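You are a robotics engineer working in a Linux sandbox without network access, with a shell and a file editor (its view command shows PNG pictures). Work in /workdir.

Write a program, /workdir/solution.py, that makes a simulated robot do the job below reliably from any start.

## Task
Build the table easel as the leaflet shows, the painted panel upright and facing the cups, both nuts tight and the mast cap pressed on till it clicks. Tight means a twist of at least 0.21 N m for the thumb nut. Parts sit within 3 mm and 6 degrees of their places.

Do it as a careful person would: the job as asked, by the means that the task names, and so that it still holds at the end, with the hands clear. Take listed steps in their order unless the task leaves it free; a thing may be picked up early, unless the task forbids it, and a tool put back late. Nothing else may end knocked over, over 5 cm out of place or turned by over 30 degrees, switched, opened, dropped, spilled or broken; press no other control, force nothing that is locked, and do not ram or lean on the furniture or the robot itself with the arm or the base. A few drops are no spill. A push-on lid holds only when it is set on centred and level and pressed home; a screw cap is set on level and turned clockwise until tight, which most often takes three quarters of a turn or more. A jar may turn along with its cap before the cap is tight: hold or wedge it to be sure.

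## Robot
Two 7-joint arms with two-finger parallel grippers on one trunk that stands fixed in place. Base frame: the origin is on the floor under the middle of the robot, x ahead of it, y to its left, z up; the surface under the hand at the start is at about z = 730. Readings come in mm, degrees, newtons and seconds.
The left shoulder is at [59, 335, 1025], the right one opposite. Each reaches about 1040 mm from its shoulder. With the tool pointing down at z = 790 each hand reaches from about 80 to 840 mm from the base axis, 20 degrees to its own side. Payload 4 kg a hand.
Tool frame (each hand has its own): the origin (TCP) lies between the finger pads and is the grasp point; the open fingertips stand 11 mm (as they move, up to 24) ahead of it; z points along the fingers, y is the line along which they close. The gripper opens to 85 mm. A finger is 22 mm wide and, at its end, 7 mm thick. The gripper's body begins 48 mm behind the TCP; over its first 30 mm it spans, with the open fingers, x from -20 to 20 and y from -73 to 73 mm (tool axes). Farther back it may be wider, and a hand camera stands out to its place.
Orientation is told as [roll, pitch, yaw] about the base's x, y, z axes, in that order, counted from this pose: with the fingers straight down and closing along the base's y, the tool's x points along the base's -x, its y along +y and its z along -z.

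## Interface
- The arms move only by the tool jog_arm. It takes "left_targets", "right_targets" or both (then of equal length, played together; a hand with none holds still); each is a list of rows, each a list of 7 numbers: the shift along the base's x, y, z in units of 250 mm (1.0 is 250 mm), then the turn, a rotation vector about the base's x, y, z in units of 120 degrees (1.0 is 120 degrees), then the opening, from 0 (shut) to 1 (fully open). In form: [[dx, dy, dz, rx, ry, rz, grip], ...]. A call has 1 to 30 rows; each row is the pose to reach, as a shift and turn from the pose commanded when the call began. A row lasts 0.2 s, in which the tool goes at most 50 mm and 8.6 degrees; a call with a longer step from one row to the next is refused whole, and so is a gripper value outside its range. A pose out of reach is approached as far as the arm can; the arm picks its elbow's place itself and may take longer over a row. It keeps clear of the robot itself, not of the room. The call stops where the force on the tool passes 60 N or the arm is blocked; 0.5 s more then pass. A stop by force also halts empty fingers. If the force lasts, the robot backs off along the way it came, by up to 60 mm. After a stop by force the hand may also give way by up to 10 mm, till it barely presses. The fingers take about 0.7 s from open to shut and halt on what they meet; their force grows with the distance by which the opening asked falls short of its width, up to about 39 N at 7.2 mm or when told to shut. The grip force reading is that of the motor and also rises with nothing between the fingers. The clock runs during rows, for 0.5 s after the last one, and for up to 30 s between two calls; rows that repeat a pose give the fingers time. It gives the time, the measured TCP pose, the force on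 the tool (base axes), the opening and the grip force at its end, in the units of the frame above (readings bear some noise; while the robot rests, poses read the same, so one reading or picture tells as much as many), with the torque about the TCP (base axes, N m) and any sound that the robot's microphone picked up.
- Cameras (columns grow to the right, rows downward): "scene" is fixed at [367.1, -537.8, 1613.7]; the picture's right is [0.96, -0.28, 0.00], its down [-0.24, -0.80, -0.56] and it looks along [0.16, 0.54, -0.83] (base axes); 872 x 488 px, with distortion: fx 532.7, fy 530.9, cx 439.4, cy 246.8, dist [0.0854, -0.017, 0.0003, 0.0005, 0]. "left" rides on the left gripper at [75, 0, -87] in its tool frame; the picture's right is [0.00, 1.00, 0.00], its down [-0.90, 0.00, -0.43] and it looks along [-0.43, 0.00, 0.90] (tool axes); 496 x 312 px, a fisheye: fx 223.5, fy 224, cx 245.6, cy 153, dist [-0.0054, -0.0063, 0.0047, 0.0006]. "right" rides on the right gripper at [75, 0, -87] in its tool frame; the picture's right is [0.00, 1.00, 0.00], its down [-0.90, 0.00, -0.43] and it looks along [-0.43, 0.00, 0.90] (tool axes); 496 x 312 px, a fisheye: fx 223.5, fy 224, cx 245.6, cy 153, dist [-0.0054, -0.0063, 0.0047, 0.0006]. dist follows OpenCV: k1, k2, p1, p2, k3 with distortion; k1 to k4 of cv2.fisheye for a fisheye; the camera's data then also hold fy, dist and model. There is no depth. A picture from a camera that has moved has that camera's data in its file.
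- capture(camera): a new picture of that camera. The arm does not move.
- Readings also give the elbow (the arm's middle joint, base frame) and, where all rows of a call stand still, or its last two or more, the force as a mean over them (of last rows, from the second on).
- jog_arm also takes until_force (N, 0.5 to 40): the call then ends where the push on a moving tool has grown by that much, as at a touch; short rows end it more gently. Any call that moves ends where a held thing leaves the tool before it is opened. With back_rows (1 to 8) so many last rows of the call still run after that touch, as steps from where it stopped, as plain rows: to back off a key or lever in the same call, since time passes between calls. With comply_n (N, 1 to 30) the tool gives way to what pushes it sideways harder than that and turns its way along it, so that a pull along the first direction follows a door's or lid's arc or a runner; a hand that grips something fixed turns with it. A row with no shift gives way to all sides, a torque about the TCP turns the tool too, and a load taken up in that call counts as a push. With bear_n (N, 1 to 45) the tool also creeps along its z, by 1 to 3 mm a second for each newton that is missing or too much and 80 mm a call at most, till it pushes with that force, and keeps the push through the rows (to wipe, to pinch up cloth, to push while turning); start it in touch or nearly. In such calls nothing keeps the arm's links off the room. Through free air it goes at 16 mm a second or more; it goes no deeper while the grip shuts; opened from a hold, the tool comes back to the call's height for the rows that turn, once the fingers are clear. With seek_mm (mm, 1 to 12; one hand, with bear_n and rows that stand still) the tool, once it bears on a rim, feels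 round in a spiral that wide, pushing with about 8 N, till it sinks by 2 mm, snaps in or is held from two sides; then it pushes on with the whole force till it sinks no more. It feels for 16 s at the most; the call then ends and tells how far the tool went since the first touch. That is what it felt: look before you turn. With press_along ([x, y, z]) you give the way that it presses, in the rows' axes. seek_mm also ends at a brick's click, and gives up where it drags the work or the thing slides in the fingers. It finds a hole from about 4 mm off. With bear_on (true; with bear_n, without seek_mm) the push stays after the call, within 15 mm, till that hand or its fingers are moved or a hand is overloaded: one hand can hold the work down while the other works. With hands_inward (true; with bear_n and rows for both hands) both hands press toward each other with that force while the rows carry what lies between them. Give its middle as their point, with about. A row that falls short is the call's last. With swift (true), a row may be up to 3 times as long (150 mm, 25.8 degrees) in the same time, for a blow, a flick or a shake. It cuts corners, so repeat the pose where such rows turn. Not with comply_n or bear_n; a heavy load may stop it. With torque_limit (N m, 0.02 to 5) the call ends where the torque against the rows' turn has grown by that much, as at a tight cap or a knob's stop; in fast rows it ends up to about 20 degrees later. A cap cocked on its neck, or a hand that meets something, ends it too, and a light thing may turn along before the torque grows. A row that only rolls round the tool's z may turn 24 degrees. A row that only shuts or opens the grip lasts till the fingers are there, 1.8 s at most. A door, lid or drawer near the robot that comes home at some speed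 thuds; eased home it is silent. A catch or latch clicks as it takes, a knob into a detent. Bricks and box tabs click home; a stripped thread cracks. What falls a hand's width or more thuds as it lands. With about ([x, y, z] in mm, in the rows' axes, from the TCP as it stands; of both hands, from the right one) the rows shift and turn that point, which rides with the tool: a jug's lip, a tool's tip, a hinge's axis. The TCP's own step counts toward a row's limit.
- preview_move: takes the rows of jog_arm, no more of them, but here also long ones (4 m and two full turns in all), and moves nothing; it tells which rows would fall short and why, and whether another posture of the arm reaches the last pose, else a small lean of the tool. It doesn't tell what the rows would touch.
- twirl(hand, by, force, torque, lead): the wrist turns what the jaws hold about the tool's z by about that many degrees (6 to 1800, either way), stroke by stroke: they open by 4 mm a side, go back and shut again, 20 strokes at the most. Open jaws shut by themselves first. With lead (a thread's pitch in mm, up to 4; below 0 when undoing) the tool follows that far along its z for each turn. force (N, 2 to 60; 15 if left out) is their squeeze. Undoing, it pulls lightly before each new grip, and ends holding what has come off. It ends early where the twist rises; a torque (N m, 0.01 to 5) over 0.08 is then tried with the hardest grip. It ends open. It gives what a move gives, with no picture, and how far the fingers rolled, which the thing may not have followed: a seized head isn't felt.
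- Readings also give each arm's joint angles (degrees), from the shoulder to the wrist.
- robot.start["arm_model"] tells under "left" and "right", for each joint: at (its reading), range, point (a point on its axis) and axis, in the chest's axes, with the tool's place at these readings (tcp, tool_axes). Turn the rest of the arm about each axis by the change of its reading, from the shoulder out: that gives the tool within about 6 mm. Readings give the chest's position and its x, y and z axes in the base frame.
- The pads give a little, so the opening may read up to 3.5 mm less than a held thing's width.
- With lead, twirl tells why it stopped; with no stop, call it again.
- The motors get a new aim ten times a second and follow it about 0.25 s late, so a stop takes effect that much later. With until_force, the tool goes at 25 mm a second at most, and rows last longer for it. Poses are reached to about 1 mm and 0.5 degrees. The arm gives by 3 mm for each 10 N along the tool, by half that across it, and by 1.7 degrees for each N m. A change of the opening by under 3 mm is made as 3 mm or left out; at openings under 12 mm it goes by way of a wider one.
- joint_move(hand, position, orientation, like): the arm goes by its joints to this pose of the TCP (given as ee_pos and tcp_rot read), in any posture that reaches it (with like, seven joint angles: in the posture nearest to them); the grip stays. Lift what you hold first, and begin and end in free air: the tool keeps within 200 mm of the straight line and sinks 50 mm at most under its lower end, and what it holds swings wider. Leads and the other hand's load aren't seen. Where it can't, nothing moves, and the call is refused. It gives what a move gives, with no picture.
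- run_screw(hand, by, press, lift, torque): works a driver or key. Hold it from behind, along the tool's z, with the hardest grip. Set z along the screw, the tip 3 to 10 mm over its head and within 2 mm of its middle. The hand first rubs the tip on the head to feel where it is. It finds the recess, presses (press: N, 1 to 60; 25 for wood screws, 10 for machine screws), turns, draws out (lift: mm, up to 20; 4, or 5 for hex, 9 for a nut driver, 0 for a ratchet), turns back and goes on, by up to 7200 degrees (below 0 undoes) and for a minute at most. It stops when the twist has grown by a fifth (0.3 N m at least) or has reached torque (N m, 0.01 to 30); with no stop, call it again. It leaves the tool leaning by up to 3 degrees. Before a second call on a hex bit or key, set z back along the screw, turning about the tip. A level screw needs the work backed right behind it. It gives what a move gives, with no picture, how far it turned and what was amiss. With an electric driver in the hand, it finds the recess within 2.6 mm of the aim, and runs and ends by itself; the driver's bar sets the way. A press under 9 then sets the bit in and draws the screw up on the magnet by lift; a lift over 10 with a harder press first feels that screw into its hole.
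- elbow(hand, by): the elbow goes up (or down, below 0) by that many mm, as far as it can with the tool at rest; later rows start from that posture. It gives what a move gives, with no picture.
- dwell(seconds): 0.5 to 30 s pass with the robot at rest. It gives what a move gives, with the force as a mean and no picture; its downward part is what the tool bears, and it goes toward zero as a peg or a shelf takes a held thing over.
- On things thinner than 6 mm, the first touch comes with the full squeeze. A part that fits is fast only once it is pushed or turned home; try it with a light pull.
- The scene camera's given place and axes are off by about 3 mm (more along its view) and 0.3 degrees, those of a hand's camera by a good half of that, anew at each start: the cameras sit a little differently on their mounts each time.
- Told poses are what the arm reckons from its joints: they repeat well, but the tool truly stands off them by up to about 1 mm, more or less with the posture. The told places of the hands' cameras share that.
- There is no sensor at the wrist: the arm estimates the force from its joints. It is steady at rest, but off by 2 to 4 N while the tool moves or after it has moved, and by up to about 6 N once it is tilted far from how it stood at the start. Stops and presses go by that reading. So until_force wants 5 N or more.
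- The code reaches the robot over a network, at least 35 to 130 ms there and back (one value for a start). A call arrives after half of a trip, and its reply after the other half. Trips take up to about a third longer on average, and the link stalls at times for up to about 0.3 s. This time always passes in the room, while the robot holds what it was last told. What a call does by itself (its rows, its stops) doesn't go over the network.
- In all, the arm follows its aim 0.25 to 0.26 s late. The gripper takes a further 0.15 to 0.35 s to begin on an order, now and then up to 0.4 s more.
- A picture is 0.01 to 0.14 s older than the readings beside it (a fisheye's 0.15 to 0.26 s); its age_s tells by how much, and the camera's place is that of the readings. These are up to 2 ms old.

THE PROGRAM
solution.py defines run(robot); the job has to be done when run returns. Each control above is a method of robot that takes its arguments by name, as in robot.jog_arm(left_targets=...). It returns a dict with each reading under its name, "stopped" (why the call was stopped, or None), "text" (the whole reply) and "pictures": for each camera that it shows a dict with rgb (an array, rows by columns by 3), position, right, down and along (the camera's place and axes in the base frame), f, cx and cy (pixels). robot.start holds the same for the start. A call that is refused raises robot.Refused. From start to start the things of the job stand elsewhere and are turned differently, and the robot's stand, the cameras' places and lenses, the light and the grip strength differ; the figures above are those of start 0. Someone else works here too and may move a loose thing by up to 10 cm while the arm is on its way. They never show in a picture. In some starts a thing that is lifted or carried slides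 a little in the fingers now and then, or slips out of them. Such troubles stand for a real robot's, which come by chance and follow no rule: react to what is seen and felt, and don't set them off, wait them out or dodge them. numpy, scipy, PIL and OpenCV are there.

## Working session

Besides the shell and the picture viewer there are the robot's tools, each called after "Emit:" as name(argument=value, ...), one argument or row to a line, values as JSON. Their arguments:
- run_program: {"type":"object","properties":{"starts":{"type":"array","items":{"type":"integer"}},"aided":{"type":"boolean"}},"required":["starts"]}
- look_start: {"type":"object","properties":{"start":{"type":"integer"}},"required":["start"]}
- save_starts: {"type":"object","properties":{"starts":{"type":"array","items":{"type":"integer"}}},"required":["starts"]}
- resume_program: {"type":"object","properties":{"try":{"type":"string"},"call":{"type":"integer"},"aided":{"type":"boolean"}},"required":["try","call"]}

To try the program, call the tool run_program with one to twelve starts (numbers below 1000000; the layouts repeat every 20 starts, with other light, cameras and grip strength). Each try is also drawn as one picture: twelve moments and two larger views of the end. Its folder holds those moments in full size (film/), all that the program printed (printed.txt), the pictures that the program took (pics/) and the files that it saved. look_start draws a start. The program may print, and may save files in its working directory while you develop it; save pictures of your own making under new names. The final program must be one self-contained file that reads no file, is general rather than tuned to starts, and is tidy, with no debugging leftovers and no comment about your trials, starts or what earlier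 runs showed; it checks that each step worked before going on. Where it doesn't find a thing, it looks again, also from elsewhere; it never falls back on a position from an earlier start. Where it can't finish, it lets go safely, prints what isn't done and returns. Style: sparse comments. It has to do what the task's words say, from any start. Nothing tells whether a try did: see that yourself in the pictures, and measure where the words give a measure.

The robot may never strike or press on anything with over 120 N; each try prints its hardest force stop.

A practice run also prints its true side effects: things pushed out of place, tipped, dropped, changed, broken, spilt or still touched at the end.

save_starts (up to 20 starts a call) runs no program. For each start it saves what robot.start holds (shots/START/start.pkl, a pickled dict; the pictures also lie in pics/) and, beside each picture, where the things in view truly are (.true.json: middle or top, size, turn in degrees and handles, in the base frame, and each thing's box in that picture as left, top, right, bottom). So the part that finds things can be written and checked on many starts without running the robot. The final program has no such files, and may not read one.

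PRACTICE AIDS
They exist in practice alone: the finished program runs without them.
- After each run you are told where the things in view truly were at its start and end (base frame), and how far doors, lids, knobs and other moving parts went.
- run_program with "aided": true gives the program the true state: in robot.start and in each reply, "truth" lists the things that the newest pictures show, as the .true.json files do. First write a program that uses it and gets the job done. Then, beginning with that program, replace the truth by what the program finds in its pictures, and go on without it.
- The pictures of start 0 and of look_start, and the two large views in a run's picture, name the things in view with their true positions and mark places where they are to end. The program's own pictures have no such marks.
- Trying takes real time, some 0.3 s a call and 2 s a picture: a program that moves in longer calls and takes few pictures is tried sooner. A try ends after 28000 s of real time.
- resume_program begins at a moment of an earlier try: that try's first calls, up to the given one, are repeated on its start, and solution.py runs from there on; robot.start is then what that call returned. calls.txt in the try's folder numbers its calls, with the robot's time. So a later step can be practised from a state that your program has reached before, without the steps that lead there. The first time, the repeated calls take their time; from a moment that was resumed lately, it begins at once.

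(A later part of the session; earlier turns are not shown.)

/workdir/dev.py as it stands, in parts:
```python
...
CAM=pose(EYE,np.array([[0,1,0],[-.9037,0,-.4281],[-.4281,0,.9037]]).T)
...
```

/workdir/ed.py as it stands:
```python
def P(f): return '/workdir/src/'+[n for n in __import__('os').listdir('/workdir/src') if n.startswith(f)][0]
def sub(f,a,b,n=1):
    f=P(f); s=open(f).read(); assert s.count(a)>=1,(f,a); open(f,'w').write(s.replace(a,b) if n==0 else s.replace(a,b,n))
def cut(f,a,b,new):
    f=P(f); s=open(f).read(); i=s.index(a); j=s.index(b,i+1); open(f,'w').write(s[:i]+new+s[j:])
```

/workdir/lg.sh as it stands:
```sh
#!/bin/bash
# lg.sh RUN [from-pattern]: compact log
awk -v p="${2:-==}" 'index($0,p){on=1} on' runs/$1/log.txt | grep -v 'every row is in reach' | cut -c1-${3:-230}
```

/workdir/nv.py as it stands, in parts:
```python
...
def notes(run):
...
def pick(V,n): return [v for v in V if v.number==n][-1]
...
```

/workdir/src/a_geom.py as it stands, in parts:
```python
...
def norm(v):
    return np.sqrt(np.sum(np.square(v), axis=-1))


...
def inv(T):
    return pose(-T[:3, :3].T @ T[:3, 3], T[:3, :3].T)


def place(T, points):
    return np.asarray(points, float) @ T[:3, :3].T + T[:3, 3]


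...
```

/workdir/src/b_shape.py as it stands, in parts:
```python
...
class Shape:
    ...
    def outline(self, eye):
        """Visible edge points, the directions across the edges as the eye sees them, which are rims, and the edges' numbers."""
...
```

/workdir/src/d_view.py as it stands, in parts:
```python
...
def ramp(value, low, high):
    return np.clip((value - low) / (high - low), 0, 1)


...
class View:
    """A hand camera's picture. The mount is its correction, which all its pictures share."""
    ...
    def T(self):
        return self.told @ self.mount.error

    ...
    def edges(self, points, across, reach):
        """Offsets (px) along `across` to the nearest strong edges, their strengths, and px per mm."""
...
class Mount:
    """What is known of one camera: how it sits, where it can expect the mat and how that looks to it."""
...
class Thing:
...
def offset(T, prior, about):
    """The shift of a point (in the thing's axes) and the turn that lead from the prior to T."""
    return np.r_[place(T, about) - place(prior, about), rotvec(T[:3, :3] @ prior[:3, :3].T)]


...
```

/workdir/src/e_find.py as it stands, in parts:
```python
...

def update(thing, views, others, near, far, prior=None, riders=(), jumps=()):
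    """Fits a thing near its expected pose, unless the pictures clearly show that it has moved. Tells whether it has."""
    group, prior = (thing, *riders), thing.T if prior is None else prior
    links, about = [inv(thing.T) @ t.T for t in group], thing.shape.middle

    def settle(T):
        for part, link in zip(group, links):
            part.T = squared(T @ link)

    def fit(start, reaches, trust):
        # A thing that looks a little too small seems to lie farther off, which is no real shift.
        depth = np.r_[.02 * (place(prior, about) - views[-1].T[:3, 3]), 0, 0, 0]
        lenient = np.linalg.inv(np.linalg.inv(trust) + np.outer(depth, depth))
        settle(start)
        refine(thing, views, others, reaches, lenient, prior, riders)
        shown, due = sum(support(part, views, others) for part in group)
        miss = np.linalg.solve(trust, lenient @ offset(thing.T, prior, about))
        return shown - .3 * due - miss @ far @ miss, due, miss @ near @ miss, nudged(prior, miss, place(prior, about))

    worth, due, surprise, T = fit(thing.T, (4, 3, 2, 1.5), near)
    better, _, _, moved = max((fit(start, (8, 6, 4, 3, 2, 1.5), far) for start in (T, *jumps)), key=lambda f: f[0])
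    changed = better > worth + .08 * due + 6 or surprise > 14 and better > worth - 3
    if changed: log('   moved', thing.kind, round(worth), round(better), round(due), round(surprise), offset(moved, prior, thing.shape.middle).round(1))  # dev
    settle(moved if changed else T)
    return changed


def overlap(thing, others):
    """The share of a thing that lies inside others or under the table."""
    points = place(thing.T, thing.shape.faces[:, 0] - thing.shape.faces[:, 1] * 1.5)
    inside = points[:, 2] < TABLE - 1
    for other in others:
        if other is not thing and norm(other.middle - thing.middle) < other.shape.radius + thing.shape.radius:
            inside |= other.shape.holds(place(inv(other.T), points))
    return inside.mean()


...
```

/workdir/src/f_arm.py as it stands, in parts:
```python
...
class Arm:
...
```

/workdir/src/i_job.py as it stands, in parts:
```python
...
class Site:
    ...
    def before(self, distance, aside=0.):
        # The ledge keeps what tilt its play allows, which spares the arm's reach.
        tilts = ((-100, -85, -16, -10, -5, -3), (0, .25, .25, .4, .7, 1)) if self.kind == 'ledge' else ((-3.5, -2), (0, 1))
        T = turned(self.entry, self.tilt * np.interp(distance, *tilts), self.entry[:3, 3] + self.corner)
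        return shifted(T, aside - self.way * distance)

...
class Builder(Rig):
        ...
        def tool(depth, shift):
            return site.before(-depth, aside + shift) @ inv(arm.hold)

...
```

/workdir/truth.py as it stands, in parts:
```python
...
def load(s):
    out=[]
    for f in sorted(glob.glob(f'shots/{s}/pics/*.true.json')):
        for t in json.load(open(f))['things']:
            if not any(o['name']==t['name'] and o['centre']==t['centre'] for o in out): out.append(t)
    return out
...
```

```bash
cd /workdir && st(){ ./lg.sh $1 "$2" ${4:-170} | awk 'NR>1&&/^==/{exit} {print}' | grep -v -E '^   (turn|miss|travel|drawn|STOP.*torque|unwound)|twirl|yaw' | sed -e 's/  */ /g' -e 's/\[ /[/g' | head -$3; }; st 019_start9 "('mast'" 16 150; st 019_start15 "('mast'" 9 150; st 019_start3 "('nut', -1" 22 150;  st 019_start3 "('nut', 1" 4 170
```

```text
== ('mast', 0) t=785.5 cpu=51 mem=182
plan ('mast', 0) left w22 [0. 0. 32.] c8.6 (z[-0.5 0. -0.9] x[-0.9 -0. 0.5] s657) (z[0.9 0. -0.5] x[-0.5 -0. -0.9] s378) (36, 36)
803 take #[79] mast m0.78 e[-0.4 -0.1 0.7] t90/90 [-0.2 0.2 -0. -0. 0. -0.1]
 grip 22.1 22 [-0.07 0.09 -0.42 -0.13 0.13 0.01]
821 sight #[80] mast m0.59 e[-1.6 0.1 -0. ] t17/18 rail m0.83 e[0.4 -0.4 -0. ] t0/0 hold [0.6 0.1 0.4 0. 0.1 0. ] site [0.6 -0.2 -0. -0.1 0.1 0
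823 sight #[81] mast m0.59 e[-1.5 -0.6 0. ] t17/18 rail m0.71 e[0.2 -0.6 -0.1] t0/0 hold [0. -0.3 0.1 0. -0.1 -0.1] site [-0.2 -0.2 -0.1 0. -
 landed True -1.4 -1.2 [3.5 0.6 -0.6] [-0.16 -0.06 0.01]
 moved mast 156 190 363 55 [-0.3 -0.2 -3.9 -0.2 7. -0.1]
834 angled #[82] mast m0.71 e[0. -0.7 -0.1] t7/1 False [7.19 7.19] [1. -0.2 -1.6] [-0.16 -0.12 0.35]
 home True left 9.4 off [0.1 -0.6 0. ] [1.3 0.6 -2.2] [-0.31 -0.2 0.06]
837 sight #[83] mast m0.71 e[0.8 0.1 -0.1] t17/18 rail m0.74 e[-0.4 -0.6 -0.3] t0/0 hold [-0.1 0.2 0.1 -0. -0.2 0.1] site [0.6 0.2 -0. -0.1 -
 landed True 2.1 2.3 [3.1 -0.1 1.1] [-0.24 -0.03 0.16]
848 angled #[84] mast m0.66 e[0. -0.2 0.4] t0/2 False [7.29 7.29] [2.5 0.6 -1.4] [-0.3 -0.13 -0.08]
 home False left 0.8 off [0.4 -0.3 0. ] [3.3 1.6 1.8] [-0.22 -0.12 -0.02]
853 done #[85] mast m0.73 e[0.4 -0.9 -0.2] t0/0 [1.3 -0.4 0.2 -0.1 -0. 0. ]
== ('mast', 0) t=736.5 cpu=38 mem=174
plan ('mast', 0) left w22 [0. 0. 32.] c8.7 (z[-0.4 0. -0.9] x[-0.9 -0. 0.4] s548) (z[0.9 0. -0.4] x[-0.4 -0. -0.9] s379) (36, 36)
740 take #[46] mast m0.75 e[0.1 -0.4 -0.2] t90/90 [0.6 0.1 -0. 0. 0. -0.1]
 grip 22.0 22 [0.18 -0.27 0.28 0.12 -0.14 0.13]
752 sight #[47] mast m0.62 e[-1.7 0.2 -0.4] t17/19 rail m0.80 e[0.1 -0.6 -0.1] t0/0 hold [0.8 -0.1 0.6 -0.1 -0.1 0.2] site [0.8 -0.4 -0. -0.1 
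754 sight #[48] mast m0.61 e[-1.3 -0.2 -0.6] t17/19 rail m0.79 e[0.5 -0.5 -0. ] t0/0 hold [0.2 0.2 0.1 -0. 0.1 0.1] site [0.3 0.1 0. -0. 
 landed True 1.9 2.0 [-1.1 3.7 1.9] [-0.24 0.08 -0.46]
765 angled #[49] mast m0.64 e[-1. -0.3 -0.1] t0/2 False [7.12 7.12] [-1. 2.9 -0.4] [-0.23 0.01 -0.4 ]
 home True left 9.4 off [-0.8 -0.2 0. ] [-2. 3.2 -1.3] [-0.32 -0.07 -0.49]
== ('nut', -1) t=302.4 cpu=42 mem=173
313 inspect #[54] nut m0.75 e[0.1 -0.3 -0.2] t2/0
plan ('nut', -1) right w26.7 [0. 0. 8.5] c13.2 (z[0.1 0.1 -1. ] x[-0.7 -0.7 -0.1] s310) (z[0.1 0.1 -1. ] x[-0.7 -0.7 -0.1] s650) (40.7, 40.7)
318 take #[55] nut m0.83 e[0.2 -0.1 -0.2] t1/0 [0.1 0.3 0. 2.1 2.3 0. ]
 grip 27.3 26.7 [0.31 0.34 0.3 0.09 -0.14 0.05]
 STOP stopped in row 4 (right hand): the held thing left the tool; the commanded pose is now the measured one []
nut (0.59, 0.65, 289, -89, 736, 179, True)
341 recover #[56, 57] nut m0.47 e[0.1 -0.1 -0. ] t180/180
344 inspect #[58] nut m0.76 e[-0.7 0.3 -0.1] t0/0
plan ('nut', -1) right w26.7 [0. 0. 8.5] c13.2 (z[0.1 0. -1. ] x[-0.9 -0.3 -0.1] s417) (z[0.1 0.1 -1. ] x[-0.9 -0.5 -0.1] s650) (40.7, 40.7)
347 take #[59] nut m0.78 e[-0.8 0.2 -0.1] t0/0 [-0.1 -0.1 -0. 0. -0. 0. ]
 grip 27.6 26.7 [-0.51 -0.57 -0.01 -0. 0.03 0.15]
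 STOP stopped in row 10 (right hand): the held thing left the tool; the commanded pose is now the measured one []
nut (0.71, 0.82, 473, -265, 748, 179, True)
367 recover #[60, 61] nut m0.69 e[-0.4 -0.7 -0.8] t179/180
390 inspect #[62, 63] nut m0.70 e[0.2 -0.1 -0. ] t180/180
restage nut right w26.7 [0. 0. 8.5] c18.9 (z[0.4 -0.1 -0.9] x[-0.9 0.2 -0.4] s299) (z[0. 0.9 -0.4] x[0. 0.4 0.9] s359) (40.7, 40.7)
399 take #[64] nut m0.68 e[-0.5 -0.2 -0.1] t180/180 [-0.7 -0.1 -0.1 -0. -0. -0. ]
 grip 26.7 26.7 [0.16 -0.38 -0.41 -0.12 -0.12 -0.2 ]
410 stage #[65] nut m0.64 e[0.2 -0.8 -0. ] t90/90
418 inspect #[66] nut m0.74 e[-0.2 0.1 -0.6] t90/90
plan ('nut', -1) left w26.7 [0. 0. 8.5] c12.8 (z[-0. -0.9 -0.5] x[-0. -0.5 0.9] s388) (z[0.5 -0.1 -0.9] x[-0.8 0.2 -0.5] s463) (40.7, 40.7)
== ('nut', 1) t=603.4 cpu=59 mem=192
615 inspect #[72, 73] nut m0.58 e[-0.1 -0.3 -0.7] t179/180
restage nut right w26.7 [0. 0. 8.5] c18.9 (z[0.4 -0.1 -0.9] x[-0.9 0.2 -0.4] s311) (z[0. 0.9 -0.4] x[0. 0.4 0.9] s359) (40.7, 40.7)
624 take #[74] nut m0.67 e[0. -0.5 -0.6] t179/180 [0.2 -0.2 0. -0.9 -1. -0. ]
```

```bash
cd /workdir && sed -n '/^class View/,/^def doubt/p' src/d_view.py | head -135; grep -n -A16 "^def levelled" src/*.py | cut -d- -f3-; grep -n -A26 "^def search" src/e_find.py | cut -d- -f2-;  grep -n -A22 "^def polish" src/e_find.py | cut -d- -f2-
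```

```text
class View:
    """A hand camera's picture. The mount is its correction, which all its pictures share."""

    def __init__(self, picture, tool, width, mount):
        self.rgb = np.ascontiguousarray(picture['rgb'])
        self.focal = np.array([picture['f'], picture['fy']])
        self.centre = np.array([picture['cx'], picture['cy']])
        self.bend = picture['dist']
        self.told = squared(pose(picture['position'], np.transpose([picture[k] for k in ('right', 'down', 'along')])))
        self.tool, self.width, self.mount = tool, width, mount
        self.fingers = fingers(width).moved(tool)
        mix = np.array([[.33, .8, .6], [.33, 0, -1.2], [.33, -.8, .6]], np.float32)
        self.image = self.rgb.astype(np.float32) @ mix
        self.grey = self.mat_colour()

    @property
    def T(self):
        return self.told @ self.mount.error

    def project(self, points):
        T = self.T
        p = (points - T[:3, 3]) @ T[:3, :3]
        r = np.sqrt(p[..., 0] ** 2 + p[..., 1] ** 2) + 1e-9
        t = np.arctan2(r, p[..., 2])
        s, k = np.minimum(t * t, 2.), self.bend
        scale = t * (1 + s * (k[0] + s * (k[1] + s * (k[2] + s * k[3])))) / r
        return p[..., :2] * scale[..., None] * self.focal + self.centre

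    def shows(self, uv, margin=4):
        h, w = self.rgb.shape[:2]
        return ((norm(uv - self.centre) < w / 2 - 14 - margin) & (uv[..., 1] > margin) & (uv[..., 1] < h - 1 - margin))

    def sample(self, image, uv):
        uv = uv.astype(np.float32)
        return cv2.remap(image, uv if uv.ndim == 3 else uv[None], None, cv2.INTER_LINEAR, borderMode=cv2.BORDER_REPLICATE)

    def mat_colour(self):
        points = self.mount.patch
        uv = self.project(points)
        uv = uv[self.shows(uv) & self.clear(points, ())]
        if len(uv) > 30:
            colours = np.log(self.sample(self.rgb, uv)[0] + 8.)
            colours = colours[colours[:, 1] > np.log(50)]
            warmth = colours[:, 0] - colours[:, 2]
            usual = np.quantile(warmth, .2) if self.mount.grey is None else self.mount.grey[0] - self.mount.grey[2]
            colours = colours[np.abs(warmth - usual) < .1]
            if len(colours) > 30:
                self.mount.grey = np.median(colours, 0)
        return self.mount.grey

    def likeness(self, colours, uv):
        rgb = self.sample(self.rgb, uv).reshape(*uv.shape[:-1], 3)
        r, g, b = np.moveaxis(np.log(rgb + np.float32(8)) - self.grey.astype(np.float32), -1, 0)
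        warm, red = r - b, (r - g) / np.maximum(r - b, .1)
        glare = {'wood': ((rgb[..., 0] > 243) & (warm > .08)) * np.float32(.8),
                 'brass': (rgb[..., 1] > 235) * (.3 + .7 * ramp(warm, .3, .6))}
        return [np.maximum(COLOURS[k](g, warm, red), glare.get(k, 0)) for k in colours]

    def clear(self, points, others):
        """Which points neither the fingers nor other things hide."""
        eye = self.T[:3, 3]
        enter, leave = self.fingers.spans(eye, points)
        free = (leave - enter).max(1, initial=0) < .004
        if len(points):
            sight = unit(points - eye)
            for thing in others:
                to = thing.middle - eye
                near = (norm(cross(sight, to)) < thing.shape.radius) & free
                if near.any():
                    back = inv(thing.T)
                    free[near] = ~thing.shape.hides(place(back, eye), place(back, points[near] - sight[near] * 1.5))
        return free

    def edges(self, points, across, reach):
        """Offsets (px) along `across` to the nearest strong edges, their strengths, and px per mm."""
        uv = self.project(points)
        step = (self.project(points + across * .25) - uv) * 4
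        scale = norm(step)
        n = step / (scale[:, None] + 1e-9)
        offsets = np.arange(-reach - 1.5, reach + 1.6, .5)
        line = uv[:, None] + n[:, None] * offsets[:, None]
        beside = (n[:, ::-1] * [1, -1])[:, None]
        profile = sum(self.sample(self.image, line + beside * k) for k in (-1, 0, 1)) / 3
        slope = norm(profile[:, 4:] - profile[:, :-4]) / 2
        a, b, c = slope[:, :-2], slope[:, 1:-1], slope[:, 2:]
        at = offsets[3:-3]
        worth = np.where((b >= a) & (b > c), np.minimum(b, 10 + b * .3) * np.exp(-.7 * (at / reach) ** 2), 0)
        k, rows = worth.argmax(1), np.arange(len(uv))
        a, b, c = a[rows, k], b[rows, k], c[rows, k]
        found = at[k] + np.clip(.25 * (a - c) / np.minimum(a - 2 * b + c, -1e-6), -.25, .25)
        return found, np.where(worth[rows, k] > 0, b, 0), scale


class Mount:
    """What is known of one camera: how it sits, where it can expect the mat and how that looks to it."""

    def __init__(self):
        self.error, self.grey = np.eye(4), None
        self.patch = grid((380, 700), (-380, 420), 16, MAT).reshape(-1, 3)


class Thing:
    def __init__(self, kind, T):
        self.kind, self.shape, self.T = kind, SHAPES[kind], T
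        self.views, self.checked, self.fallen = [], False, False

    @property
    def middle(self):
        return place(self.T, self.shape.middle)

    def outline(self, view, others=()):
        """The part of the shape's outline that the view should show, in the thing's axes."""
        outline = self.shape.outline(place(inv(self.T), view.T[:3, 3]))
        world = place(self.T, outline[0])
        keep = view.shows(view.project(world))
        keep[keep] = view.clear(world[keep], [t for t in others if t is not self])
        return [column[keep] for column in outline]


def nudged(T, delta, about):
    return shifted(turned(T, delta[3:], about), delta[:3])


def offset(T, prior, about):
    """The shift of a point (in the thing's axes) and the turn that lead from the prior to T."""
    return np.r_[place(T, about) - place(prior, about), rotvec(T[:3, :3] @ prior[:3, :3].T)]


def leverage(arm):
    """Carries a small shift and turn over to a point that lies `arm` away."""
    lever = np.eye(6)
    lever[:3, 3:] = np.radians(cross(np.eye(3), arm)).T
    return lever


src/e_find.py:214:def levelled(thing, things, fallen=False):
    """The thing lying flat on the ground, if it all but does."""
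    R, hull = thing.T[:3, :3], place(thing.T, thing.shape.hull)
    floor = ground(hull, [t for t in things if t is not thing], .1)
    k = np.abs(R[2]).argmax()
    up = R[:, k] * np.sign(R[2, k])
    if thing.kind in ROUND and k != 2:
        # Without its cradle a peg rests on its tip.
        up = unit(unit(Z - R[:, 2] * R[2, 2]) - R[:, 2] * .14 * (thing.kind == 'peg' and (fallen or thing.fallen)))
    if angle(up, Z) > 18 or thing.kind == 'panel' or np.ptp(floor) > 1 and thing.kind != 'ledge':
        return None
    flat = Thing(thing.kind, turned(thing.T, rotvec(swing(up, Z)), thing.middle))
    sunk = floor.max() - place(flat.T, thing.shape.hull)[:, 2].min()
    flat.T = shifted(flat.T, Z * (sunk + 8 * (thing.kind == 'washer' and sunk < -4)))
    return flat if -3 < flat.middle[2] - thing.middle[2] < (3 if thing.kind == 'washer' else 6) else None


263:def search(chart, kind, count, things, fallen=False):
    """Up to `count` more things of a kind that the chart's pictures show."""
    free = np.ones(chart.points.shape[:2], bool)
    standing = Solids.join(t.shape.solids.moved(t.T) for t in things if t.kind not in ('mat', 'base'))
    for i in range(len(standing)):
        free &= standing[i:i + 1].distance(chart.points.reshape(-1, 3) + Z * 7).reshape(free.shape) > 2
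    usual, odd, _ = RESTS[kind]
    guesses = [g for rest in usual + odd * fallen for g in chart.guesses(kind, rest, free, count + 3)]
    guesses = sorted(guesses, key=lambda g: -g[0])[:count * len(usual + odd * fallen) + 3]
    fits = []
    for likely, thing in guesses:
        views = best_views(thing, chart.views, things, 5)
        refine(thing, views, things, (6, 5, 4, 3, 2, 1.5), trust_in(thing))
        fits.append((likely + merit(thing, views, things) - overlap(thing, things), likely, thing))
    tried = []
    for rank, likely, thing in sorted(fits, key=lambda f: -f[0]):
        if rank < .65 or len(tried) > count + 1 or sum(worth > .65 for worth, _, _ in tried) >= count:
            break
        if all(norm(thing.middle - t.middle) > 6 or worth < .5 for worth, _, t in tried):
            polish(thing, chart.views, things, fallen)
            tried.append((merit(thing, best_views(thing, chart.views, things, 5), things) - overlap(thing, things), likely, thing))
    found = []
    for worth, likely, thing in sorted(tried, key=lambda f: -f[0] - .5 * f[1]):
        if worth > .4 and worth + likely > 1 and len(found) < count and overlap(thing, found) < .05:
            found.append(thing)
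    log(kind, *[(round(w, 2), round(k, 2), *t.middle.astype(int).tolist(), int(angle(t.T[:3, 2], Z)), t in found) for w, k, t in tried])  # dev
    return found
231:def polish(thing, views, things, fallen=False):
    """Tries other ways in which a thing may lie, and keeps the one that explains the most."""
    others = [t for t in things if t is not thing]
    views = best_views(thing, views, others, 5)

    def worth(fit):
        shown, due = support(fit, views, others)
        return (shown - .4 * due) * (1 - 3 * overlap(fit, others))

    fits = variants(thing, fallen)
    for fit in fits:
        refine(fit, views, others, (4, 3, 2), doubt(3., 12.))
    fits = [Thing(thing.kind, thing.T)] + sorted(fits, key=worth)[-4:]
    for fit in fits:
        refine(fit, views, others, (3, 2.5, 2, 1.5, 1.5), trust_in(fit))
    best = max(fits, key=worth)
    flat = levelled(best, others, fallen)
    if flat:
        refine(flat, views, others, (3, 2, 1.5), FLAT)
    thing.T = flat.T if flat and (worth(flat) > .8 * worth(best) or gap(flat.T, best.T)[1] < 3) else best.T


def landmark(chart, kind, things, headings=None):
```

```bash
cd /workdir && python - <<'E'
from ed import *
sub('e','def update(thing, views, others, near, far, prior=None, riders=(), jumps=()):','def update(thing, views, others, near, far, prior=None, riders=(), jumps=(), credible=lambda T: True):')
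sub('e',"    changed = better > worth + .08 * due + 6 or surprise > 14 and better > worth - 3\n","    changed = (better > worth + .08 * due + 6 or surprise > 14 and better > worth - 3) and credible(moved)\n")
sub('e',"def overlap(thing, others):",'''def resemblance(kind, old, was, view, T):
    """The share of the edges of a thing in an old picture that a new one shows alike, given its poses in both."""
    points, across, _, _ = Thing(kind, was).outline(old)
    if not len(points):
        return 0.
    (a, first, _), (b, second, _) = (v.edges(place(P, points), across @ P[:3, :3].T, 2.5) for v, P in ((old, was), (view, T)))
    weight = ramp(first, 3, 8)
    return weight @ (ramp(second, 2, 5) * np.exp(-((a - b) / .7) ** 2)) / (weight.sum() + 3)


def overlap(thing, others):''')
E
cat > t31.py <<'E'
from nv import *
acc={}
for run in sys.argv[1:]:
    V=notes(run); last=None
    for v in V:
        b=v.before
        if not b or b['held'] is None or v.tag not in('sight','angled','stage','probe'): 
            if v.tag=='take': last=None
            continue
        t=v.things[b['held']]; hold=inv(v.tool)@t.T
        if last and last[1]==t.kind:
            o,_,h0=last; r0=resemblance(t.kind,o,o.tool@h0,v,v.tool@h0); r1=resemblance(t.kind,o,o.tool@h0,v,t.T)
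            d=offset(hold,h0,t.shape.middle)
            if norm(d[:3])>1.5 or norm(d[3:])>2: print(run[4:],v.number,v.tag,t.kind,'%.2f %.2f'%(r0,r1),d.round(1))
            else: acc.setdefault(t.kind,[]).append(r0)
        last=(v,t.kind,hold)
for k,x in acc.items(): print(k,len(x),np.quantile(x,[0,.1,.5]).round(2))
E
python t31.py 019_start{0,3,8,9,14,15}
```

```text
start0 34 sight ledge 0.35 0.52 [ 0.6  0.   3.8 -0.2  2.7  0.2]
start0 35 angled ledge 0.20 0.25 [-1.1 -0.1 -1.  -0.1  4.5 -0.2]
start0 54 angled ledge 0.48 0.53 [-0.1  0.2 -0.   0.1  4.1  0.2]
start9 82 angled mast 0.41 0.53 [ 2.9 -0.   1.2  0.1  6.9  0. ]
start14 47 angled ledge 0.45 0.67 [ 0.1  0.1 -0.2 -0.   4.5  0.4]
start14 51 angled ledge 0.39 0.53 [ 0.7 -0.1  0.   0.3  4.5  0.3]
start14 61 sight ledge 0.77 0.59 [ 0.2  0.2  1.1  0.   3.4 -0.3]
start14 66 angled ledge 0.48 0.72 [0.5 0.1 0.2 0.1 2.7 0.1]
upright 13 [0.32 0.37 0.51]
peg 48 [0.   0.2  0.49]
ledge 44 [0.21 0.35 0.61]
rail 5 [0.7  0.72 0.77]
washer 8 [0.38 0.55 0.75]
nut 8 [0.42 0.45 0.66]
mast 21 [0.31 0.51 0.65]
cap 1 [0.32 0.32 0.32]
```

```bash
cd /workdir && python - <<'E'
from nv import *
for run in ('019_start0','019_start8','019_start14'):
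    V=notes(run); D=[]
    for v in V:
        if v.number<0: continue
        d=offset(inv(v.tool)@v.told,CAM,np.zeros(3)); D.append(d)
        if run[-1]=='0' and v.number in(33,34,35): print(v.number,d.round(2), offset(v.mount.error,np.eye(4),np.zeros(3)).round(2))
    D=np.array(D); print(run,np.median(D,0).round(2),np.abs(D-np.median(D,0)).max(0).round(2))
V=notes('019_start0'); a,b=pick(V,33),pick(V,34)
t=a.things[a.before['held']]; t2=b.things[b.before['held']]; h=inv(a.tool)@t.T
print(offset(inv(b.tool)@b.before['things'][b.before['held']][1],h,np.zeros(3)))
p,ac,r,_=t.outline(a)
A=a.edges(place(t.T,p),ac@t.T[:3,:3].T,2.5); T=b.tool@h; B=b.edges(place(T,p),ac@T[:3,:3].T,2.5)
for i in range(0,len(p),5): print(p[i].round(),ac[i].round(1),'%.1f %.1f | %.0f %.0f'%(A[0][i],B[0][i],A[1][i],B[1][i]))
E
```

```text
33 [-0.5  -0.92 -1.2   0.02 -0.12  0.09] [ 1.3  -0.74  3.34 -0.2   0.03 -0.01]
34 [-0.14 -0.42 -1.16  0.1  -0.11  0.09] [ 1.3  -0.74  3.34 -0.2   0.03 -0.01]
35 [-0.11 -1.02 -1.42  0.06 -0.09  0.07] [ 1.3  -0.74  3.34 -0.2   0.03 -0.01]
019_start0 [-0.24 -0.68 -1.2   0.05 -0.12  0.07] [0.77 0.94 1.3  0.21 0.14 0.08]
019_start8 [-0.47 -0.13 -0.45 -0.08 -0.11 -0.03] [0.63 1.06 1.15 0.17 0.17 0.12]
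019_start14 [-0.46 -0.07 -0.46 -0.   -0.13 -0.  ] [0.66 1.02 1.15 0.12 0.09 0.09]
[ 0.  0.  0. -0. -0. -0.]
[-32.  69.  20.] [-1.   0.   0.2] 0.1 -0.4 | 33 12
[18. -7. 20.] [1.  0.  0.2] -1.0 -0.4 | 30 32
[18. 28. 20.] [1.  0.  0.2] -0.6 0.0 | 23 31
[18. 62. 20.] [1.  0.  0.2] -1.1 -0.1 | 28 5
[18. 97. 20.] [1.  0.  0.2] -0.7 -0.3 | 30 15
[-32.   4.  30.] [-1.   0.   0.3] -2.6 -2.8 | 26 0
[-32.  23.  30.] [-1.   0.   0.3] -0.4 -0.2 | 35 6
[-32.  43.  30.] [-1.   0.   0.3] -0.4 2.1 | 29 8
[-32.  62.  30.] [-1.   0.   0.3] -0.4 0.8 | 33 5
[-24.  16.  30.] [ 1.  -0.  -0.2] 0.5 1.4 | 13 11
[-24.  35.  30.] [ 1.  -0.  -0.2] 0.1 0.6 | 12 15
[-24.  54.  30.] [ 1.  -0.  -0.2] 0.3 0.5 | 17 22
[-20.  64.  20.] [-0. -1. -0.] -0.1 -1.0 | 39 40
[-19. -39.  20.] [-1.  -0.   0.1] -0.8 -1.1 | 33 40
[-19. -19.  20.] [-1.  -0.   0.1] -0.1 -0.7 | 53 55
[-19.   0.  20.] [-1.  -0.   0.1] -0.6 -1.2 | 50 61
[-19.  19.  20.] [-1.  -0.   0.1] -0.8 -1.3 | 46 39
[-19.  39.  20.] [-1.  -0.   0.1] -0.6 -1.2 | 26 28
[-19.  58.  20.] [-1.  -0.   0.1] -1.0 -1.8 | 23 21
[ 0. 80. 20.] [0.  1.  0.2] -1.9 -1.2 | 40 29
[ -6. 100.   0.] [-0.  -0.9 -0.3] 0.0 -0.7 | 32 34
[  9. 100.   0.] [-0.  -0.9 -0.3] 0.0 -0.6 | 33 38
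[-10.  93.  20.] [ 1. -0. -0.] -1.5 -0.6 | 44 40
[10. 90. 20.] [-1.  -0.  -0.2] -0.1 -0.9 | 62 54
```

```bash
cd /workdir && python - <<'E'
from nv import *
for run in ('019_start0','019_start8'):
    V=notes(run); S=pickle.load(open('shots/%s/start.pkl'%run[9:],'rb'))
    for h in ('left','right'):
        a=Arm(S,h); M=inv(a.at)@View(S['pictures'][h],a.at,85,Mount()).told
        vs=list({v.number:v for v in V if v.before and v.before['hand']==h}.values())
        D=np.array([offset(v.told@inv(M),v.tool,np.zeros(3)) for v in vs])
        print(run,h,len(D),'mean',D.mean(0).round(2),'sd',D.std(0).round(2),'q',np.quantile(norm(D[:,:3]),[.25,.5,.75,.9,1]).round(2))
    if run[-1]=='8':
        for v,d in list(zip(vs,D))[6:22]: print(v.number,v.tag,v.tool[:3,3].round(1),d[:3].round(2),end=' | ')
E
```

```text
019_start0 left 91 mean [-0.1  -0.24  0.19 -0.07  0.02 -0.01] sd [0.22 0.26 0.2  0.07 0.06 0.04] q [0.33 0.45 0.57 0.72 1.05]
019_start0 right 19 mean [-0.1  -0.21 -0.17 -0.02 -0.05 -0.08] sd [0.2  0.16 0.23 0.03 0.02 0.05] q [0.33 0.44 0.51 0.58 0.68]
019_start8 left 32 mean [ 0.08  0.16 -0.09  0.03  0.02 -0.  ] sd [0.18 0.25 0.26 0.05 0.06 0.07] q [0.23 0.36 0.49 0.8  0.9 ]
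019_start8 right 48 mean [-0.01 -0.09 -0.25  0.02 -0.   -0.03] sd [0.25 0.3  0.24 0.06 0.07 0.04] q [0.37 0.5  0.62 0.73 0.94]
24 take [ 413.6 -175.5  823.1] [ 0.37  0.1  -0.14] | 25 sight [480.  -73.9 817.9] [-0.   -0.67 -0.24] | 26 sight [494.6 -75.  817.2] [-0.05 -0.31 -0.38] | 27 probe [514.9 -75.2 816.9] [-0.07 -0.31 -0.1 ] | 28 probe [534.4 -75.3 817.5] [ 0.08 -0.32 -0.18] | 29 done [521.  -48.3 863.4] [-0.11 -0.46 -0.2 ] | 30 take [ 414.3 -228.2  823.5] [ 0.16 -0.11 -0.58] | 31 sight [482.4  85.3 817. ] [-0.12 -0.04 -0.58] | 32 sight [495.3  84.9 816.3] [-0.19  0.22  0.48] | 33 probe [514.3  85.3 817. ] [ 0.18 -0.28 -0.44] | 34 probe [534.1  85.4 817.8] [-0.16 -0.11 -0.76] | 35 done [520.   59.  864.1] [ 0.27 -0.24 -0.64] | 36 take [359.6 -35.8 826.3] [0.1  0.41 0.04] | 37 sight [ 493.4    1.8 1003.5] [-0.22  0.11 -0.11] | 38 sight [546.8   1.8 991.4] [-0.5   0.39 -0.38] | 39 angled [551.    1.7 932.1] [-0.36  0.3  -0.22] | 
```

```bash
cd /workdir && sed -i 's/hold=inv(v.tool)@t.T/hold=inv(v.told)@t.T/; s/o.tool@h0/o.told@h0/g; s/v.tool@h0/v.told@h0/g' t31.py && python t31.py 019_start{0,3,8,9,14,15} && sed -n '/^def refine/,/^def calibrate/p' src/d_view.py | head -64
```

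```text
start0 34 sight ledge 0.81 0.52 [-0.3 -1.9  3.3  2.7  0.1  0.3]
start0 35 angled ledge 0.20 0.25 [ 0.4  1.4 -0.2  4.4  0.1 -0.2]
start0 54 angled ledge 0.52 0.53 [-0.1 -0.7  0.4  4.1 -0.2  0.2]
start9 82 angled mast 0.43 0.53 [ 0.  -3.4 -0.1  6.9 -0.1 -0.1]
start14 47 angled ledge 0.44 0.67 [-0.1 -0.4 -0.3  4.5 -0.1  0.3]
start14 51 angled ledge 0.67 0.53 [ 0.2  0.2 -0.4  4.5 -0.4  0.3]
start14 61 sight ledge 0.83 0.59 [ 0.1 -1.   1.1  3.4  0.1 -0.2]
start14 66 angled ledge 0.51 0.72 [ 0.  -0.6 -0.1  2.6 -0.1  0.1]
upright 13 [0.35 0.78 0.81]
peg 48 [0.   0.32 0.64]
ledge 44 [0.4  0.45 0.74]
rail 5 [0.77 0.78 0.84]
washer 8 [0.76 0.76 0.82]
nut 8 [0.75 0.78 0.87]
mast 21 [0.48 0.65 0.73]
cap 1 [0.61 0.61 0.61]
def refine(thing, views, others=(), reaches=(6, 4, 3, 2, 1.5), trust=None, prior=None, riders=()):
    """Fits a thing's pose to the pictures. Its riders move with it and count as a part of it."""
    trust = doubt(10., 15.) if trust is None else trust
    prior = thing.T if prior is None else prior
    drawn = None
    for reach in reaches:
        if drawn is None or np.hypot(*gap(drawn, thing.T)) > 4:
            drawn, outlines = thing.T, [(t, v, t.outline(v, others)) for t in (thing, *riders) for v in views]
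        H, g = trust.copy(), -trust @ offset(thing.T, prior, thing.shape.middle)
        for part, view, outline in outlines:
            more, pull = measure(part, view, outline, reach, thing.middle)
            H, g = H + more, g + pull
        delta, about = np.linalg.solve(H, g), thing.middle
        for part in (thing, *riders):
            part.T = nudged(part.T, delta, about)


def calibrate(things, views, trusts, reaches=(4, 3, 2, 1.5)):
```

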